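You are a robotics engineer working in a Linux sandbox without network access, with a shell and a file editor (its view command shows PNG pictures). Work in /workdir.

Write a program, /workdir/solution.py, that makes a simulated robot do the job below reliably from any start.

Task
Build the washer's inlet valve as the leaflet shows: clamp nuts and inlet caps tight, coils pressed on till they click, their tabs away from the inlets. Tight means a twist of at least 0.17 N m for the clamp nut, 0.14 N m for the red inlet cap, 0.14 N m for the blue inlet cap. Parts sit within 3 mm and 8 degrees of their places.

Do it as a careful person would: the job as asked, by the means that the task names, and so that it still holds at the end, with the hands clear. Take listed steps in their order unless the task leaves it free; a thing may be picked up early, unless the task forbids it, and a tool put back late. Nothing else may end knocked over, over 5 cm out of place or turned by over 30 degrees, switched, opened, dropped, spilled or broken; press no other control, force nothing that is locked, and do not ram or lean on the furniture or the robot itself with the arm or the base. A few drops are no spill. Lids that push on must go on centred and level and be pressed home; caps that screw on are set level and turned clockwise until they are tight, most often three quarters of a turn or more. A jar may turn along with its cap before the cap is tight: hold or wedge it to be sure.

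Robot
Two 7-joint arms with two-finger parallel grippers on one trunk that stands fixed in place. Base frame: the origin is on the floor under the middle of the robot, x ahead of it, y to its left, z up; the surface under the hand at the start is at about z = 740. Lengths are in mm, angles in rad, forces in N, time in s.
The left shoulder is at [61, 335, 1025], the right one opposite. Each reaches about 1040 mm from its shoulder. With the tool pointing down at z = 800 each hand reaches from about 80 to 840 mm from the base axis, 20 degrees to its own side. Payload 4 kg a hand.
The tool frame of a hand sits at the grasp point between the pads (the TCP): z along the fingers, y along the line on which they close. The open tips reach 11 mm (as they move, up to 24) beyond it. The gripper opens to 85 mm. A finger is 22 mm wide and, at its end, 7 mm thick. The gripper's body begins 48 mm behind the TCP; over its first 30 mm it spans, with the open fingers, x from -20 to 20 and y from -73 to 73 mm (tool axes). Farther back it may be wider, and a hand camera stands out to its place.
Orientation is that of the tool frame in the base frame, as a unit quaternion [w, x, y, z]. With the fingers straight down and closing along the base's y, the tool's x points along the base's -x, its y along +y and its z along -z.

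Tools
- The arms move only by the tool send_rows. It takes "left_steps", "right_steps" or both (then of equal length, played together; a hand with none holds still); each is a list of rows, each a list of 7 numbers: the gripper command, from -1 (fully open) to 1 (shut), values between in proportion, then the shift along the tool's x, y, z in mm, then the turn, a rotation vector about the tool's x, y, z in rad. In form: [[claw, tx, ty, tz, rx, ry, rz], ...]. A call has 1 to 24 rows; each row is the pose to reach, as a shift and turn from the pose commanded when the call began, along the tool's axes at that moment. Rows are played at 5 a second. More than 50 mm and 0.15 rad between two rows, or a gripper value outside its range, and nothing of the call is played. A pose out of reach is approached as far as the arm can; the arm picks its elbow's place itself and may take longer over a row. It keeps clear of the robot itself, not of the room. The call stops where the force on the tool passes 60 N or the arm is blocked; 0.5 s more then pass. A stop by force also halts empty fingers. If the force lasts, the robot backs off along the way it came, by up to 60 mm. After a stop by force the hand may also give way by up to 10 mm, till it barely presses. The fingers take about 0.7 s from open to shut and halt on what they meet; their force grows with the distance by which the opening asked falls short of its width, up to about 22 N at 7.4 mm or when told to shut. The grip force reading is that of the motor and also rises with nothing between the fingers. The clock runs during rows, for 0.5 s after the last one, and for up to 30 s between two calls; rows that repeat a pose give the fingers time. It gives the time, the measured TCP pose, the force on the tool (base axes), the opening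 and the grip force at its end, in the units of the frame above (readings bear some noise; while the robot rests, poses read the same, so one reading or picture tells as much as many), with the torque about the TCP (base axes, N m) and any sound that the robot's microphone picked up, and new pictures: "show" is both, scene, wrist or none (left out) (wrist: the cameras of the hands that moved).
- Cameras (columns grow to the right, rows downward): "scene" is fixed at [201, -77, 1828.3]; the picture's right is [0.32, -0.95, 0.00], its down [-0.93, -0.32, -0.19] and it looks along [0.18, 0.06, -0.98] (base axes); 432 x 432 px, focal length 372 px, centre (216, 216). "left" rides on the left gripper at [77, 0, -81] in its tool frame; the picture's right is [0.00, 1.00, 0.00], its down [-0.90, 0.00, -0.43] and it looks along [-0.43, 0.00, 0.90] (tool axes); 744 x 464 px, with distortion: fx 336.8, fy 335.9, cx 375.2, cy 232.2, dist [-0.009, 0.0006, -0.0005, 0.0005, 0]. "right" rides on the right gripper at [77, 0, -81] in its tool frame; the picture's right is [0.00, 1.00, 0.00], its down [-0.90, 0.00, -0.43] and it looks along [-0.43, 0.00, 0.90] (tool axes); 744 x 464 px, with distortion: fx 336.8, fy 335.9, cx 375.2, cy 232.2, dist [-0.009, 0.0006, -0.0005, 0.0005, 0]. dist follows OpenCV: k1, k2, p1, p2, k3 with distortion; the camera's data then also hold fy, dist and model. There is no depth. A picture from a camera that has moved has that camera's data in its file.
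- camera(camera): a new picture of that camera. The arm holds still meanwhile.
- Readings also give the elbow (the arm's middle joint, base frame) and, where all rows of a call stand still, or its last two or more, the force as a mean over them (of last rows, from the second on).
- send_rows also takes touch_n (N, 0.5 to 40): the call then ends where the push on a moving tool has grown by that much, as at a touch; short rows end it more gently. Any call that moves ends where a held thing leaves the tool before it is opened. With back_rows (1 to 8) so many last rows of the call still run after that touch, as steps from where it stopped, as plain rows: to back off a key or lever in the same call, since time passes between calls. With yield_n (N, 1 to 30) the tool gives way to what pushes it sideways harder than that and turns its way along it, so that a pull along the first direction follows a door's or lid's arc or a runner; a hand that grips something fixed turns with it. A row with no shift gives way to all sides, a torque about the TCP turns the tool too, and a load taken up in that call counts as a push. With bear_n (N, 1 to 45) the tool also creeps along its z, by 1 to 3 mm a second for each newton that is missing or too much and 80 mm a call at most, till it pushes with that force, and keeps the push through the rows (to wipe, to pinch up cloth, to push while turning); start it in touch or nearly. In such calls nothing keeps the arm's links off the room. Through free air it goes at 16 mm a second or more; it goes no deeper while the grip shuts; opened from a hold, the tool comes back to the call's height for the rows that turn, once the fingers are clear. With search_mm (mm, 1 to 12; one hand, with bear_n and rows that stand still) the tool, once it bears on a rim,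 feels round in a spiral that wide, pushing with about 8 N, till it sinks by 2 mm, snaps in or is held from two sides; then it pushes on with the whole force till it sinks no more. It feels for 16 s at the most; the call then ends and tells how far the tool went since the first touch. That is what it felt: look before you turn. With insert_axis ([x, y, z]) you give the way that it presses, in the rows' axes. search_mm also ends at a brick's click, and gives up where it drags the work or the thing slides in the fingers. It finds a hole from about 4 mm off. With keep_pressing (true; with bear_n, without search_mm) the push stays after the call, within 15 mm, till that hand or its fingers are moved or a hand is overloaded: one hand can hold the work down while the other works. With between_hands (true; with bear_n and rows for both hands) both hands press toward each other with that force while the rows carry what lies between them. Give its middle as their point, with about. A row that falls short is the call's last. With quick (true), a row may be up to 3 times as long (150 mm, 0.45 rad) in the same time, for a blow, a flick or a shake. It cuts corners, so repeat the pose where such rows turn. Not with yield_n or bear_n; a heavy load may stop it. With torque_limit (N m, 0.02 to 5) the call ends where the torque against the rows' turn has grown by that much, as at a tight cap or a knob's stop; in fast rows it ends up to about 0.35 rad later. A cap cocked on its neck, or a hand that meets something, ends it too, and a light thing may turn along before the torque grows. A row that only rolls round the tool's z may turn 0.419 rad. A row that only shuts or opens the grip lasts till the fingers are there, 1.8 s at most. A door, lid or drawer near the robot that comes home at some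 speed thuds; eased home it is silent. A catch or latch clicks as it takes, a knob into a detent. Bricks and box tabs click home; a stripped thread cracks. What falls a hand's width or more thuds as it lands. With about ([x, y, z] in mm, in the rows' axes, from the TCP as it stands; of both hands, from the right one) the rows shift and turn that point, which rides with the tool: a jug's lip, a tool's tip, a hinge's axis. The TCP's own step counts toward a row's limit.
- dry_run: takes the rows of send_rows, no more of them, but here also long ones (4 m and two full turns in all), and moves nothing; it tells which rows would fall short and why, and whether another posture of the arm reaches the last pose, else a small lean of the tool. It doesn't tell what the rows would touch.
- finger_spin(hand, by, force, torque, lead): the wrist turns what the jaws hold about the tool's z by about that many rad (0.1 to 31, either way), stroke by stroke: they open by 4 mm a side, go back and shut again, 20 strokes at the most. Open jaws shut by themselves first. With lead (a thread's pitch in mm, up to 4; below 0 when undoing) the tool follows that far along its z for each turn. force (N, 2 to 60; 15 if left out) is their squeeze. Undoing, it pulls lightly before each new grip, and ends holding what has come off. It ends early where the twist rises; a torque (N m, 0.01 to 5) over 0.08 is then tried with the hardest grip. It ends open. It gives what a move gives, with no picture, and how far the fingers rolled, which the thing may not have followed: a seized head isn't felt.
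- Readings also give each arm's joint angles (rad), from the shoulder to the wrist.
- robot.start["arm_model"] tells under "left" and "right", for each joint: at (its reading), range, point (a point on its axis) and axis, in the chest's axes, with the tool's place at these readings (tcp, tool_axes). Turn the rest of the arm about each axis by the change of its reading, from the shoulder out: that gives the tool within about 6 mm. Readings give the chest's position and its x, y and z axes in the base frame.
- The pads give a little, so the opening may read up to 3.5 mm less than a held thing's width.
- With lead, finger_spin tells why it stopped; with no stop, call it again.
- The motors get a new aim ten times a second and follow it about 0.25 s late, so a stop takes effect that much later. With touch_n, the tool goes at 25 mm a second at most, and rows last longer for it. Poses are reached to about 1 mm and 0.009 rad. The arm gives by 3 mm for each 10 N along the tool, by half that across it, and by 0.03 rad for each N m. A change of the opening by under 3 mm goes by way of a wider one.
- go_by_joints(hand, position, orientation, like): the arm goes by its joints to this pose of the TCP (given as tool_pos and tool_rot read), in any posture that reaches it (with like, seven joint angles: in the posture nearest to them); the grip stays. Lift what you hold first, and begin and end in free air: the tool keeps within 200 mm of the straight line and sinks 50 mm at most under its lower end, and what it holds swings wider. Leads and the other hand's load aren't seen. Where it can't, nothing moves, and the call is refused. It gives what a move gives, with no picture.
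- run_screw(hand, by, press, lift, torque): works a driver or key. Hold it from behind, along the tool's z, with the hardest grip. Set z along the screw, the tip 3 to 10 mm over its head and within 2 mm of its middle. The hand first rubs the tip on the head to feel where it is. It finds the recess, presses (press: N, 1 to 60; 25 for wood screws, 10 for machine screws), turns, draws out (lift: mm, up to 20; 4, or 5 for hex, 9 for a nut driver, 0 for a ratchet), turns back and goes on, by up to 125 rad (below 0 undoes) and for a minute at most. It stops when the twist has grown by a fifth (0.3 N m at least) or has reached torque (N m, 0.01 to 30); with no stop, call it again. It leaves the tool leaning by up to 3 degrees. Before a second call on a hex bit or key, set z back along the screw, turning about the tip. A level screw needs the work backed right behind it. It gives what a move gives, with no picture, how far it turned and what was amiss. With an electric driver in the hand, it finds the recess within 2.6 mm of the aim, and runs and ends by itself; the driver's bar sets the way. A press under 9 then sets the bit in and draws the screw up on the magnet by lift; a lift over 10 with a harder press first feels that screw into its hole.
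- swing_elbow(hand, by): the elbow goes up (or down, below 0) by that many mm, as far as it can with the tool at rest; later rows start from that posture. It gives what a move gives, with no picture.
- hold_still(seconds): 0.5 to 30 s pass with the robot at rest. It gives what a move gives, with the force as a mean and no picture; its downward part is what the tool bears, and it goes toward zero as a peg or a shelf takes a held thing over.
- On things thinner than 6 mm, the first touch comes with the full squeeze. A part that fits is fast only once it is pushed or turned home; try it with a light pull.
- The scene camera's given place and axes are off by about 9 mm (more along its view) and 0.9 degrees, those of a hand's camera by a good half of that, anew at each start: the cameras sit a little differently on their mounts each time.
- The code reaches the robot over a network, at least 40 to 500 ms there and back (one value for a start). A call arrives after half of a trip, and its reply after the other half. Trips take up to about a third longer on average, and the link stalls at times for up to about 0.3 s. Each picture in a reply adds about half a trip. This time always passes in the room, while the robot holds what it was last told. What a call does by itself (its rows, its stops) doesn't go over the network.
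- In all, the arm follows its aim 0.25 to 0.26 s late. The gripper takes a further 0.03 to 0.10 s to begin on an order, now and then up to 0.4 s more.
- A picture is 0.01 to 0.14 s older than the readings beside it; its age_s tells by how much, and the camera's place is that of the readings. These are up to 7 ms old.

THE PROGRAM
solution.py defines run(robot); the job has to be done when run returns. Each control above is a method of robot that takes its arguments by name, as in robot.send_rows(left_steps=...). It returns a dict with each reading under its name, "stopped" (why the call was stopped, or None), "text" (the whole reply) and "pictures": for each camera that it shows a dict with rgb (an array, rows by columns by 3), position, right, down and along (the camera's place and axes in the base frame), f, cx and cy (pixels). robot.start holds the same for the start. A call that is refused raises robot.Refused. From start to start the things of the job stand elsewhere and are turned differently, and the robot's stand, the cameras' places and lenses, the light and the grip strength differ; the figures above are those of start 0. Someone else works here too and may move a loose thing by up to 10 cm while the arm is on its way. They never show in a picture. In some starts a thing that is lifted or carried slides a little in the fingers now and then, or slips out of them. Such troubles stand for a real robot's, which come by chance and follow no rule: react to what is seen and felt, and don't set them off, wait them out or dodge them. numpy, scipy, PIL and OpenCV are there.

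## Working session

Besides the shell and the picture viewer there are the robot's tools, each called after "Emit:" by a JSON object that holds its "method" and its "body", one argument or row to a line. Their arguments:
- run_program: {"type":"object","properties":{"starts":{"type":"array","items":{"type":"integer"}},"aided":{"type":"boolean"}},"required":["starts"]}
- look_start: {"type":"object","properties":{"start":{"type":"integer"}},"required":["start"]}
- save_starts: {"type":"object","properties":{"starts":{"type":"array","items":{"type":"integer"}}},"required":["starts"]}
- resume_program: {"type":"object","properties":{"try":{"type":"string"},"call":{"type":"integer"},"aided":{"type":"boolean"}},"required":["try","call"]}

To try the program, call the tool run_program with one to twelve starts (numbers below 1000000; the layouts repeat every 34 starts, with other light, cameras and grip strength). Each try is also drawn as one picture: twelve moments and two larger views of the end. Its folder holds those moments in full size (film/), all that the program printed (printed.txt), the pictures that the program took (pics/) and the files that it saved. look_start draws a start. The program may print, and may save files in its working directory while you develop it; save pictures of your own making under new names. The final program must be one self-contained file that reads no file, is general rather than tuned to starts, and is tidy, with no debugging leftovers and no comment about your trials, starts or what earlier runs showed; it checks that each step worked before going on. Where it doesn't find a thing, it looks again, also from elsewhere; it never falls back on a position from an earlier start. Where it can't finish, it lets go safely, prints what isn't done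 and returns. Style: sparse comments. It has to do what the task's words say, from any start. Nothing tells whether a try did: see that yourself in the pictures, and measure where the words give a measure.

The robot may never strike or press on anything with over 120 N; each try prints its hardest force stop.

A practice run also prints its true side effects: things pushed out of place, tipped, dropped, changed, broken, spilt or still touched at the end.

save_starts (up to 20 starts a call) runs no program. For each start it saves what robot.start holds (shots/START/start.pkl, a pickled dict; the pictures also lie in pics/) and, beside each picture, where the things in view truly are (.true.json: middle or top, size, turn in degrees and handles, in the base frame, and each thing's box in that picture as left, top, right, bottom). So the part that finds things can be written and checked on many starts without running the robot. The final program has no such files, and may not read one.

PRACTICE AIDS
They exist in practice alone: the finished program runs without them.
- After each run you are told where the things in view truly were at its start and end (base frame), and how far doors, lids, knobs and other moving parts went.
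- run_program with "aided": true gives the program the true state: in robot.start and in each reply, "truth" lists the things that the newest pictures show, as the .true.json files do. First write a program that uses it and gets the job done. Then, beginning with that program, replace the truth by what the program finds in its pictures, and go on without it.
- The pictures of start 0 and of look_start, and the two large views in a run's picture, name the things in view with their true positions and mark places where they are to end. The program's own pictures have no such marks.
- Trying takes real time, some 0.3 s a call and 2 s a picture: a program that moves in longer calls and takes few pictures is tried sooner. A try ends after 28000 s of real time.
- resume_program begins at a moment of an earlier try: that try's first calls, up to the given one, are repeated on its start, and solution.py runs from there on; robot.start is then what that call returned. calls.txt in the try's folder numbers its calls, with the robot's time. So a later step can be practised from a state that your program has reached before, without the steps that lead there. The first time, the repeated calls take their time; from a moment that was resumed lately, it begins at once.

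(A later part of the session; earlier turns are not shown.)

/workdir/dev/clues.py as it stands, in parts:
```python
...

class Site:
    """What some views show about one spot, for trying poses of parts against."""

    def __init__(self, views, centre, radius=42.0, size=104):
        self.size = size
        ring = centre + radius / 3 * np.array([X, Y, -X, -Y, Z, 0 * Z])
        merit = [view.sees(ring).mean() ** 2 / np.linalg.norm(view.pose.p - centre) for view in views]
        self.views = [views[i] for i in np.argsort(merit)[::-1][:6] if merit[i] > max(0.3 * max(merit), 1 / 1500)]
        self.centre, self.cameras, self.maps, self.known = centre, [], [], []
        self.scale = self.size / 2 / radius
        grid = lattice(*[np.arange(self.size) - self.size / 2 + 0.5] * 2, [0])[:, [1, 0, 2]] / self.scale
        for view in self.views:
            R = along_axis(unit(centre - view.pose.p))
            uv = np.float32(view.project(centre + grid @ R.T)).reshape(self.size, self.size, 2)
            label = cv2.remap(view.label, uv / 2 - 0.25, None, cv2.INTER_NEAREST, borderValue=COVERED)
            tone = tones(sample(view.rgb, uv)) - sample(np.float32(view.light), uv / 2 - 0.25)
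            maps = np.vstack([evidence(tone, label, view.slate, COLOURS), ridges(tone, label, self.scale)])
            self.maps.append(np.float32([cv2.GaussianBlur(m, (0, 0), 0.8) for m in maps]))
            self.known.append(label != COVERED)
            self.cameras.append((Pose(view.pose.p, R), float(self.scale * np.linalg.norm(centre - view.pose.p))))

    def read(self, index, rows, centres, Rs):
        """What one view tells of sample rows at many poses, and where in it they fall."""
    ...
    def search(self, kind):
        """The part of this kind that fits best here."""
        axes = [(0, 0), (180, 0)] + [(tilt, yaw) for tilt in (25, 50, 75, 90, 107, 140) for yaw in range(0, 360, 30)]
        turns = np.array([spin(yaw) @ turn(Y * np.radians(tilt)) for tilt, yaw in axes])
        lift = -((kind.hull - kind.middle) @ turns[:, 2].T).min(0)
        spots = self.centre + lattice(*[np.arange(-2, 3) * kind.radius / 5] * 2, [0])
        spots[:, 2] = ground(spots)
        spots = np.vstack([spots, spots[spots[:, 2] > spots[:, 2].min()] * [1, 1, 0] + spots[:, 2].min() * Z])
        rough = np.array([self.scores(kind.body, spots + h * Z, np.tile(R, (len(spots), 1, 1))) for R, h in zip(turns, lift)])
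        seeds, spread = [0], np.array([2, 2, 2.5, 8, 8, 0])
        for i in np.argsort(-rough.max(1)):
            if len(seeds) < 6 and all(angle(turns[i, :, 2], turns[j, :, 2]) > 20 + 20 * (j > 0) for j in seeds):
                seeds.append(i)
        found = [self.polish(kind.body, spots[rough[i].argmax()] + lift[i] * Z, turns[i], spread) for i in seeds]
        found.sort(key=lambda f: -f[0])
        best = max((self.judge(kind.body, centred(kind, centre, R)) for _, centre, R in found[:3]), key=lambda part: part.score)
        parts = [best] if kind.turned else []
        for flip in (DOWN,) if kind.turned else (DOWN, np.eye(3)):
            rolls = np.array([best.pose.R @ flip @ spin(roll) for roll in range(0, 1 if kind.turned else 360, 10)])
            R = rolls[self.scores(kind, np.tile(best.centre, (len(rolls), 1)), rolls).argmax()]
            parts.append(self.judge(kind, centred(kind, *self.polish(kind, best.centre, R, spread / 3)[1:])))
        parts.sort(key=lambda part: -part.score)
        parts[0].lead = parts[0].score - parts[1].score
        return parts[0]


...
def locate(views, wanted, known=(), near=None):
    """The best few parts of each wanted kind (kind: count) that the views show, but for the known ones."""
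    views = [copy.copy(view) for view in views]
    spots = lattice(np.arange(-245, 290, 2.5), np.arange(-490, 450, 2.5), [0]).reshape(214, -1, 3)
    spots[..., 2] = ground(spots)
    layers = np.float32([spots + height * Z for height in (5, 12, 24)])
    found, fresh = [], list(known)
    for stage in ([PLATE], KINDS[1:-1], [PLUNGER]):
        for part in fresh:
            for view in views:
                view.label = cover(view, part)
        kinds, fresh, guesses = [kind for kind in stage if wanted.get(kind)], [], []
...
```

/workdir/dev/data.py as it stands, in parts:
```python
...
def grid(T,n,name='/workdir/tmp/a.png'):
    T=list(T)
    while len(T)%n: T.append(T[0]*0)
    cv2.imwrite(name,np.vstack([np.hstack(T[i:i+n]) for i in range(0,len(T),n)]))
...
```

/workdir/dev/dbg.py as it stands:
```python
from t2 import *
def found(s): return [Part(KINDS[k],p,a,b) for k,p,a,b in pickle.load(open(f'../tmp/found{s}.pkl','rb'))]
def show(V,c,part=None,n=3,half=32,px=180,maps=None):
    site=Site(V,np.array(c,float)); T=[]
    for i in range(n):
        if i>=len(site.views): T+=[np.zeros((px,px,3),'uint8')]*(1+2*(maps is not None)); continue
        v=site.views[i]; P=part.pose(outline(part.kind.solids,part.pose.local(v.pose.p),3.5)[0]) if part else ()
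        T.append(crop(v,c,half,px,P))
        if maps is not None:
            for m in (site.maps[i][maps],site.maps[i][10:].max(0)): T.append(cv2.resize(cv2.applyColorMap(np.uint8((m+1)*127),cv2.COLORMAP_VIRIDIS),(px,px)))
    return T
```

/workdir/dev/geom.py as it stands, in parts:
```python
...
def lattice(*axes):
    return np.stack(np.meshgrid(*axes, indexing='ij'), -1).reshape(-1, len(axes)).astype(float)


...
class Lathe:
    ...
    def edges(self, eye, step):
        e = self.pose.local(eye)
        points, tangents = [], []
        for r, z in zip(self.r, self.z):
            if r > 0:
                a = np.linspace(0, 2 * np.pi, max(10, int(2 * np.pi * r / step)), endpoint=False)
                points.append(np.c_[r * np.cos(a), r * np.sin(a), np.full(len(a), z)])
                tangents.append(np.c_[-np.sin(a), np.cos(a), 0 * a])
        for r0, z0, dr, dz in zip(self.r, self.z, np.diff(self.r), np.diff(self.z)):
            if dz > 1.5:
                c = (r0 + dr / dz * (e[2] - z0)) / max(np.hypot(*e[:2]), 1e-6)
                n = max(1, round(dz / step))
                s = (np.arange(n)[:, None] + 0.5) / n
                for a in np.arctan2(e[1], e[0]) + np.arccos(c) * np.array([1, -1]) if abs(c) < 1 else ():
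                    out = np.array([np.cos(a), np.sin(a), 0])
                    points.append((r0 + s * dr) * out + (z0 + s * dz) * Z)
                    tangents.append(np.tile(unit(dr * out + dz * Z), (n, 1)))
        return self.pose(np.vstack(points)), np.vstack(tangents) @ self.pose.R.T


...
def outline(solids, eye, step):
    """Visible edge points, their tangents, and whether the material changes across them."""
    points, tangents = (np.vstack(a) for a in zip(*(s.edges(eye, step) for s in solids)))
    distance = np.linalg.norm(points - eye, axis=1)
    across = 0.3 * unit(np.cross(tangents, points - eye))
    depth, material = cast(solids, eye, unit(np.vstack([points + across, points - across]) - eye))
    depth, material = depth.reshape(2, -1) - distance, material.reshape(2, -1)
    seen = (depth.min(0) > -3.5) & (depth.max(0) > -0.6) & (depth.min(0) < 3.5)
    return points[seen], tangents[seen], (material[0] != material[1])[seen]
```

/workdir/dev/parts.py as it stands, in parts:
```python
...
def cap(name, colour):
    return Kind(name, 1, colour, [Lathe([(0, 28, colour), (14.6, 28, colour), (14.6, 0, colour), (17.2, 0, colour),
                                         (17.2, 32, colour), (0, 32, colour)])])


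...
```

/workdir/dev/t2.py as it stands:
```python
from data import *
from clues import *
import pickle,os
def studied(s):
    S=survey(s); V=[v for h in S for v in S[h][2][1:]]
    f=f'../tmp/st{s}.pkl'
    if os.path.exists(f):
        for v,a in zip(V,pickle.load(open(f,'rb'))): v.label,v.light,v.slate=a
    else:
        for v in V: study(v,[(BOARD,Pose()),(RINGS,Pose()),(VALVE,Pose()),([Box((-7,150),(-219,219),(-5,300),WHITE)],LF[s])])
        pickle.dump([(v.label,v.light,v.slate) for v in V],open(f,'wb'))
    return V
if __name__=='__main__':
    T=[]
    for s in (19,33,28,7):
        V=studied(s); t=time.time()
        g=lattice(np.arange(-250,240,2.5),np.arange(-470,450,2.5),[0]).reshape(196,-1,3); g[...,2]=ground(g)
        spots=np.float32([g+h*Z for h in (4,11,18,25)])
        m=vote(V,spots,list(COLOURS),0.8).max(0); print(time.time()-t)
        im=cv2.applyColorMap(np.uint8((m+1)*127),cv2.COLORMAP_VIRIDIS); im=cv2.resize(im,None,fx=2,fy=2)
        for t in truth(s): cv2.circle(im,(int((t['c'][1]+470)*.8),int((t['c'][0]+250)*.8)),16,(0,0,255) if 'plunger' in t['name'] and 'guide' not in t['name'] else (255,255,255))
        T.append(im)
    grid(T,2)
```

View /workdir/tmp/a.png

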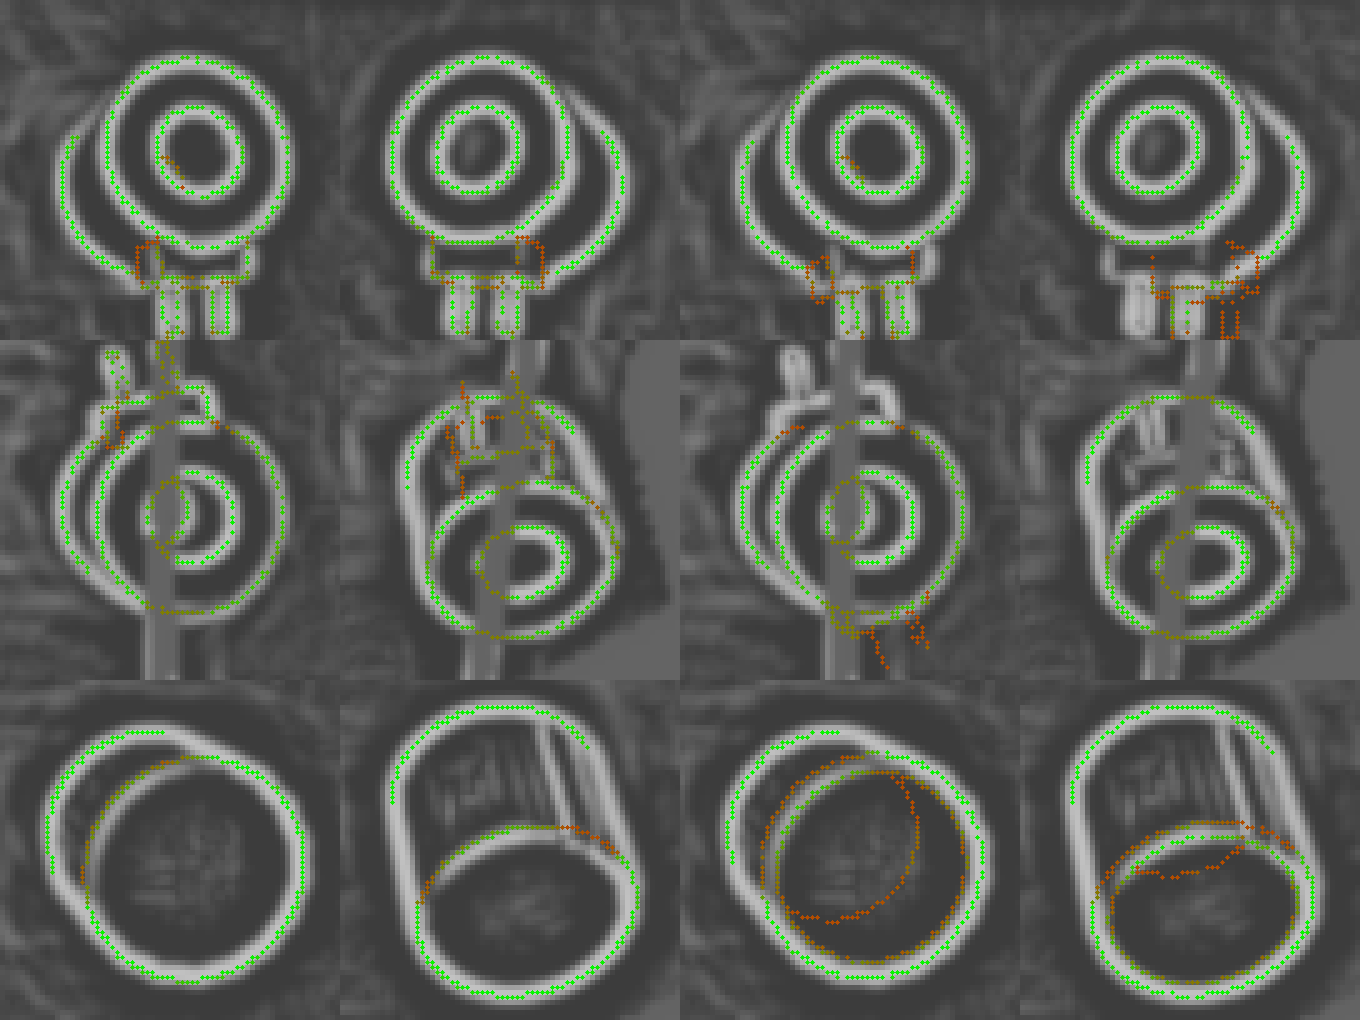

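```bash
cd /workdir/dev; python3 - <<'E'
s=open('geom.py').read()
s=s.replace("        for r, z in zip(self.r, self.z):\n            if r > 0:","        for r, z in sorted(set(zip(self.r, self.z))):\n            if r > 0:")
s=s.replace("across = 0.3 * unit","across = 0.02 * unit")
open('geom.py','w').write(s)
s=open('parts.py').read()
s=s.replace("(17.2, 0, colour)","(16.7, 0, colour)").replace("(17.2, 32, colour)","(16.7, 32, colour)").replace("(14.6, 28, colour), (14.6, 0, colour)","(14, 28, colour), (14, 0, colour)")
open('parts.py','w').write(s)
s=open('clues.py').read()
s=s.replace("lattice(*[np.arange(-2, 3) * kind.radius / 5] * 2, [0])","DISC * kind.radius")
s=s.replace("class Site:","DISC = np.array([spot for spot in lattice(*[np.arange(-3, 4) / 5] * 2, [0]) if spot @ spot < 0.45])\n\n\nclass Site:")
s=s.replace("radius=42.0, size=104","radius=46.0, size=116")
s=s.replace("np.arange(-245, 290, 2.5), np.arange(-490, 450, 2.5), [0]).reshape(214, -1, 3)","np.arange(-240, 240, 2.5), np.arange(-480, 445, 2.5), [0]).reshape(192, -1, 3)")
open('clues.py','w').write(s)
E
python3 t3.py 19 33 1 2 4 6 8 > /tmp/o1 2>&1 & python3 t3.py 28 7 11 16 17 21 25 > /tmp/o2 2>&1; wait; cat /tmp/o1 /tmp/o2
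```

```text
== 19 19 34s
red inlet cap [ -66. -228.   16.] tilt 2/- d 99.0 sc 1583 fit 0.85 lead 32
plunger guide [-95. 408.   0.] tilt 106/107 d 0.8 sc 1319 fit 0.72 lead 1170
blue inlet cap [-164. -370.   10.] tilt 24/- d 99.0 sc 1195 fit 0.72 lead 20
clamp nut [-194. -200.   11.] tilt 1/- d 99.0 sc 650 fit 0.68 lead 211
green coil [-209. -136.    9.] tilt 35/36 d 0.2 sc 650 fit 0.57 lead 54
diaphragm [112. 131.   0.] tilt 49/49 d 0.4 sc 446 fit 0.49 lead 135
diaphragm [-206.  312.   -1.] tilt 41/40 d 0.6 sc 392 fit 0.43 lead 75
!! diaphragm [-16. 362.   0.] tilt 154/90 d 0.9 sc 302 fit 0.34 lead 83
filter screen [-220.   60.   -1.] tilt 77/77 d 0.1 sc 200 fit 0.31 lead 154
plunger [-38. 279.  11.] tilt 1/0 d 1.2 sc 106 fit 0.27 lead 1
plunger [-50. 222.  11.] tilt 179/0 d 0.7 sc 98 fit 0.25 lead 1
plunger [142.  44.  -1.] tilt 1/0 d 0.8 sc 88 fit 0.23 lead 1
false: plunger [-19. -40.] 0.26, plunger [-5. 44.] 0.22
== 33 19 30s
red inlet cap [  59. -231.   16.] tilt 3/- d 99.0 sc 1575 fit 0.84 lead 36
blue inlet cap [  92. -377.    4.] tilt 3/- d 99.0 sc 1521 fit 0.85 lead 44
clamp nut [  95. -321.   10.] tilt 3/- d 99.0 sc 663 fit 0.64 lead 266
green coil [ 134. -193.    1.] tilt 86/90 d 0.6 sc 825 fit 0.44 lead 376
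false: plunger [-239.  -16.] 0.89, plunger [ 132. -182.] 0.28
== 1 18 30s
retainer plate [-194.  126.   -1.] tilt 18/18 d 1.4 sc 4141 fit 0.41 lead 0
blue inlet cap [  65. -387.    5.] tilt 3/- d 99.0 sc 1609 fit 0.86 lead 52
red inlet cap [  28. -270.   16.] tilt 2/- d 99.0 sc 1269 fit 0.82 lead 27
diaphragm [112. 140.  -0.] tilt 57/53 d 0.8 sc 405 fit 0.48 lead 64
plunger [114.  80.  -1.] tilt 179/0 d 1.3 sc 69 fit 0.18 lead 0
plunger [ 28. 406.   0.] tilt 1/0 d 0.2 sc 43 fit 0.14 lead 0
?? plunger [-5. 45. 14.] tilt 95/- d 99.0 sc 17 fit 0.21 lead 0
!! MISSED steel plunger [117. -18.  -8.] 90
false: plunger [52. 49.] 0.15, plunger [ 129. -236.] 0.09
== 2 19 25s
blue inlet cap [-128. -402.    4.] tilt 3/- d 99.0 sc 1651 fit 0.86 lead 61
red inlet cap [ -25. -393.    6.] tilt 90/- d 99.0 sc 1582 fit 0.79 lead 73
clamp nut [  66. -220.   10.] tilt 1/- d 77.5 sc 722 fit 0.70 lead 331
!! plunger guide [-216.  157.   15.] tilt 17/24 d 2.2 sc 812 fit 0.59 lead 544
false: clamp nut [-213.  163.] 0.35, filter screen [-214.  164.] 0.20
== 4 19 28s
red inlet cap [ -26. -383.    5.] tilt 3/- d 99.0 sc 1428 fit 0.78 lead 32
blue inlet cap [  81. -246.   16.] tilt 3/- d 99.0 sc 1372 fit 0.80 lead 19
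plunger guide [127.  40.  14.] tilt 21/22 d 0.4 sc 1217 fit 0.71 lead 1330
clamp nut [  29. -392.   -1.] tilt 2/- d 46.6 sc 682 fit 0.68 lead 232
clamp nut [122.  44.  -4.] tilt 10/- d 99.0 sc 402 fit 0.38 lead 97
!! green coil [131. -45.   1.] tilt 55/90 d 6.7 sc 470 fit 0.29 lead 20
plunger [-81. 400.  -0.] tilt 1/0 d 0.4 sc 73 fit 0.22 lead 0
?? plunger [124. -60.   1.] tilt 142/- d 99.0 sc 42 fit 0.32 lead 4
!! MISSED steel plunger [-208.  254.    0.] 0
!! MISSED clamp nut [  75. -388.   -2.] 180
false: plunger [-6. 43.] 0.35, plunger [-6. 44.] 0.34
== 6 19 33s
red inlet cap [   1. -154.   16.] tilt 2/- d 99.0 sc 1593 fit 0.86 lead 43
blue inlet cap [ 146. -163.    6.] tilt 91/- d 99.0 sc 1242 fit 0.75 lead 67
plunger guide [125. 257.  15.] tilt 24/25 d 0.5 sc 1174 fit 0.68 lead 1124
clamp nut [121.  38.  -3.] tilt 1/- d 99.0 sc 780 fit 0.75 lead 235
plunger [-85. 337.  11.] tilt 179/0 d 0.8 sc 58 fit 0.24 lead 2
false: plunger [ 143. -148.] 0.28, plunger [-6. 39.] 0.26
== 8 19 33s
red inlet cap [ -86. -374.    4.] tilt 2/- d 99.0 sc 1543 fit 0.84 lead 58
blue inlet cap [-120. -391.    6.] tilt 90/- d 99.0 sc 1254 fit 0.63 lead 73
clamp nut [-100.  -74.    9.] tilt 1/- d 99.0 sc 794 fit 0.77 lead 363
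plunger guide [-103.  371.   15.] tilt 25/25 d 0.3 sc 917 fit 0.54 lead 1062
?? plunger [-109. -354.   -1.] tilt 86/- d 99.0 sc 73 fit 0.17 lead 3
!! MISSED steel plunger [-185.  358.    0.] 0
false: plunger [-134. -396.] 0.52, plunger [-10.  36.] 0.29
== 28 18 32s
red inlet cap [  89. -398.    4.] tilt 3/- d 99.0 sc 1504 fit 0.84 lead 20
blue inlet cap [  64. -177.   16.] tilt 3/- d 99.0 sc 1480 fit 0.81 lead 44
clamp nut [-149. -374.   -2.] tilt 0/- d 65.9 sc 707 fit 0.78 lead 256
plunger guide [160. 148.   0.] tilt 106/107 d 0.7 sc 907 fit 0.57 lead 749
plunger guide [-215.  136.   15.] tilt 27/28 d 0.7 sc 558 fit 0.56 lead 422
plunger [ 91. 299.  11.] tilt 179/0 d 0.7 sc 100 fit 0.26 lead 0
plunger [150. 205.  -1.] tilt 1/0 d 0.7 sc 89 fit 0.22 lead 4
plunger [ 35. 369.  -1.] tilt 1/0 d 0.9 sc 57 fit 0.16 lead 0
!! MISSED clamp nut [-214. -363.   -2.] 0
false: clamp nut [144. 152.] 0.44, filter screen [-216. -364.] 0.43
== 7 18 33s
retainer plate [-193.   69.    0.] tilt 22/18 d 0.5 sc 4355 fit 0.48 lead 0
red inlet cap [-124.   11.   16.] tilt 3/- d 99.0 sc 1470 fit 0.85 lead 74
blue inlet cap [-166. -346.   16.] tilt 4/- d 99.0 sc 1368 fit 0.77 lead 52
plunger guide [159. 137.  -0.] tilt 107/107 d 0.3 sc 1193 fit 0.63 lead 1075
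clamp nut [130.  24.  -2.] tilt 2/- d 99.0 sc 773 fit 0.74 lead 226
diaphragm [112. -32.   0.] tilt 51/48 d 0.6 sc 460 fit 0.45 lead 130
plunger [  4. 320.  11.] tilt 179/0 d 1.2 sc 118 fit 0.29 lead 0
plunger [136. 329.   1.] tilt 1/0 d 1.0 sc 58 fit 0.18 lead 2
plunger [112.  71.  -2.] tilt 5/0 d 1.9 sc 55 fit 0.15 lead 0
!! MISSED clamp nut [-220. -360.   -2.] 0
false: plunger [-239.   36.] 0.75, filter screen [141. 136.] 0.23
== 11 19 30s
red inlet cap [  55. -231.   16.] tilt 3/- d 99.0 sc 1592 fit 0.86 lead 30
blue inlet cap [-190. -176.   16.] tilt 3/- d 99.0 sc 1311 fit 0.80 lead 48
clamp nut [ 97. -64.   9.] tilt 1/- d 99.0 sc 727 fit 0.70 lead 248
false: plunger [ 246. -410.] 0.48, plunger [-6. 44.] 0.28
== 16 18 30s
red inlet cap [-166. -212.   16.] tilt 1/- d 99.0 sc 1387 fit 0.83 lead 33
blue inlet cap [ 125. -248.   10.] tilt 158/- d 99.0 sc 1342 fit 0.67 lead 14
clamp nut [ -73. -196.   10.] tilt 1/- d 99.0 sc 723 fit 0.69 lead 408
green coil [  98. -382.    4.] tilt 87/90 d 0.9 sc 699 fit 0.40 lead 265
!! blue coil [142.  26.   3.] tilt 65/90 d 2.2 sc 512 fit 0.33 lead 70
plunger [146. 310.  -1.] tilt 1/0 d 1.1 sc 90 fit 0.23 lead 1
plunger [-192.  187.   11.] tilt 1/0 d 0.9 sc 72 fit 0.18 lead 1
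?? plunger [144.  44.  -3.] tilt 22/- d 99.0 sc 28 fit 0.29 lead 0
!! MISSED steel plunger [-30. 374.   0.] 0
!! MISSED clamp nut [ -87. -394.   -2.] 0
false: plunger [ 27. -95.] 0.24, plunger [29. 14.] 0.24
== 17 19 29s
red inlet cap [-119. -315.   15.] tilt 1/- d 99.0 sc 1442 fit 0.84 lead 58
blue inlet cap [ 103. -293.   15.] tilt 4/- d 99.0 sc 1348 fit 0.83 lead 35
red coil [-220. -254.    4.] tilt 24/25 d 0.5 sc 679 fit 0.74 lead 5
clamp nut [  11. -325.   10.] tilt 1/- d 99.0 sc 639 fit 0.62 lead 312
green coil [-192. -365.    6.] tilt 35/35 d 1.0 sc 741 fit 0.49 lead 87
diaphragm [-164.  360.   -0.] tilt 42/40 d 0.4 sc 422 fit 0.42 lead 122
plunger [116. 223.   0.] tilt 177/0 d 0.3 sc 108 fit 0.27 lead 1
plunger [-21. 384.  -1.] tilt 4/0 d 1.4 sc 67 fit 0.20 lead 1
?? plunger [-5. 44. 12.] tilt 79/- d 99.0 sc 20 fit 0.24 lead 1
!! MISSED steel plunger [-79. 401.   0.] 0
false: plunger [33.  9.] 0.14, diaphragm [25. 20.] 0.12
== 21 18 28s
red inlet cap [ 129. -232.    5.] tilt 180/- d 99.0 sc 1373 fit 0.77 lead 2
blue inlet cap [ 146. -309.    6.] tilt 91/- d 99.0 sc 1346 fit 0.72 lead 74
clamp nut [126. -52.  -2.] tilt 1/- d 99.0 sc 776 fit 0.74 lead 250
diaphragm [114.  84.  -1.] tilt 43/40 d 0.8 sc 550 fit 0.53 lead 190
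plunger [-193.  366.    0.] tilt 178/0 d 0.5 sc 83 fit 0.26 lead 0
plunger [-76. 364.  -0.] tilt 1/0 d 0.5 sc 67 fit 0.19 lead 1
plunger [-117.  380.   -1.] tilt 1/0 d 0.8 sc 66 fit 0.20 lead 2
!! MISSED clamp nut [-193. -318.   10.] 0
false: plunger [-121.   41.] 0.30, plunger [-127.   42.] 0.25
== 25 19 34s
red inlet cap [ -38. -269.   16.] tilt 2/- d 99.0 sc 1429 fit 0.86 lead 5
blue inlet cap [  41. -319.   16.] tilt 3/- d 99.0 sc 1421 fit 0.76 lead 27
clamp nut [-122. -141.   10.] tilt 1/- d 99.0 sc 644 fit 0.73 lead 280
diaphragm [114. -27.  -0.] tilt 43/40 d 0.5 sc 523 fit 0.47 lead 178
plunger [130. -81.  -1.] tilt 0/0 d 1.1 sc 105 fit 0.26 lead 1
plunger [-216.  293.   -1.] tilt 5/0 d 0.7 sc 69 fit 0.19 lead 5
false: plunger [-6. 45.] 0.21, plunger [28. 26.] 0.19
```

```bash
cd /workdir/dev; cat > /tmp/t.py <<'E'
from dbg import *
T=[]
for s,c in ((2,(-25,-393,6)),(6,(146,-163,6)),(8,(-120,-391,6)),(21,(146,-309,6)),(21,(129,-232,5)),(16,(125,-248,10))):
    T+=show(studied(s),c,None,n=4,px=185,half=30)
for s,c in ((1,(117,-18,-8)),(4,(-208,254,0)),(8,(-185,358,0)),(16,(-30,374,0)),(17,(-79,401,0)),(1,(28,406,0))):
    T+=show(studied(s),c,None,n=4,px=185,half=20)
grid(T,8)
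E
python3 -c "exec(open('/tmp/t.py').read())"
```

```text
(no output)
```

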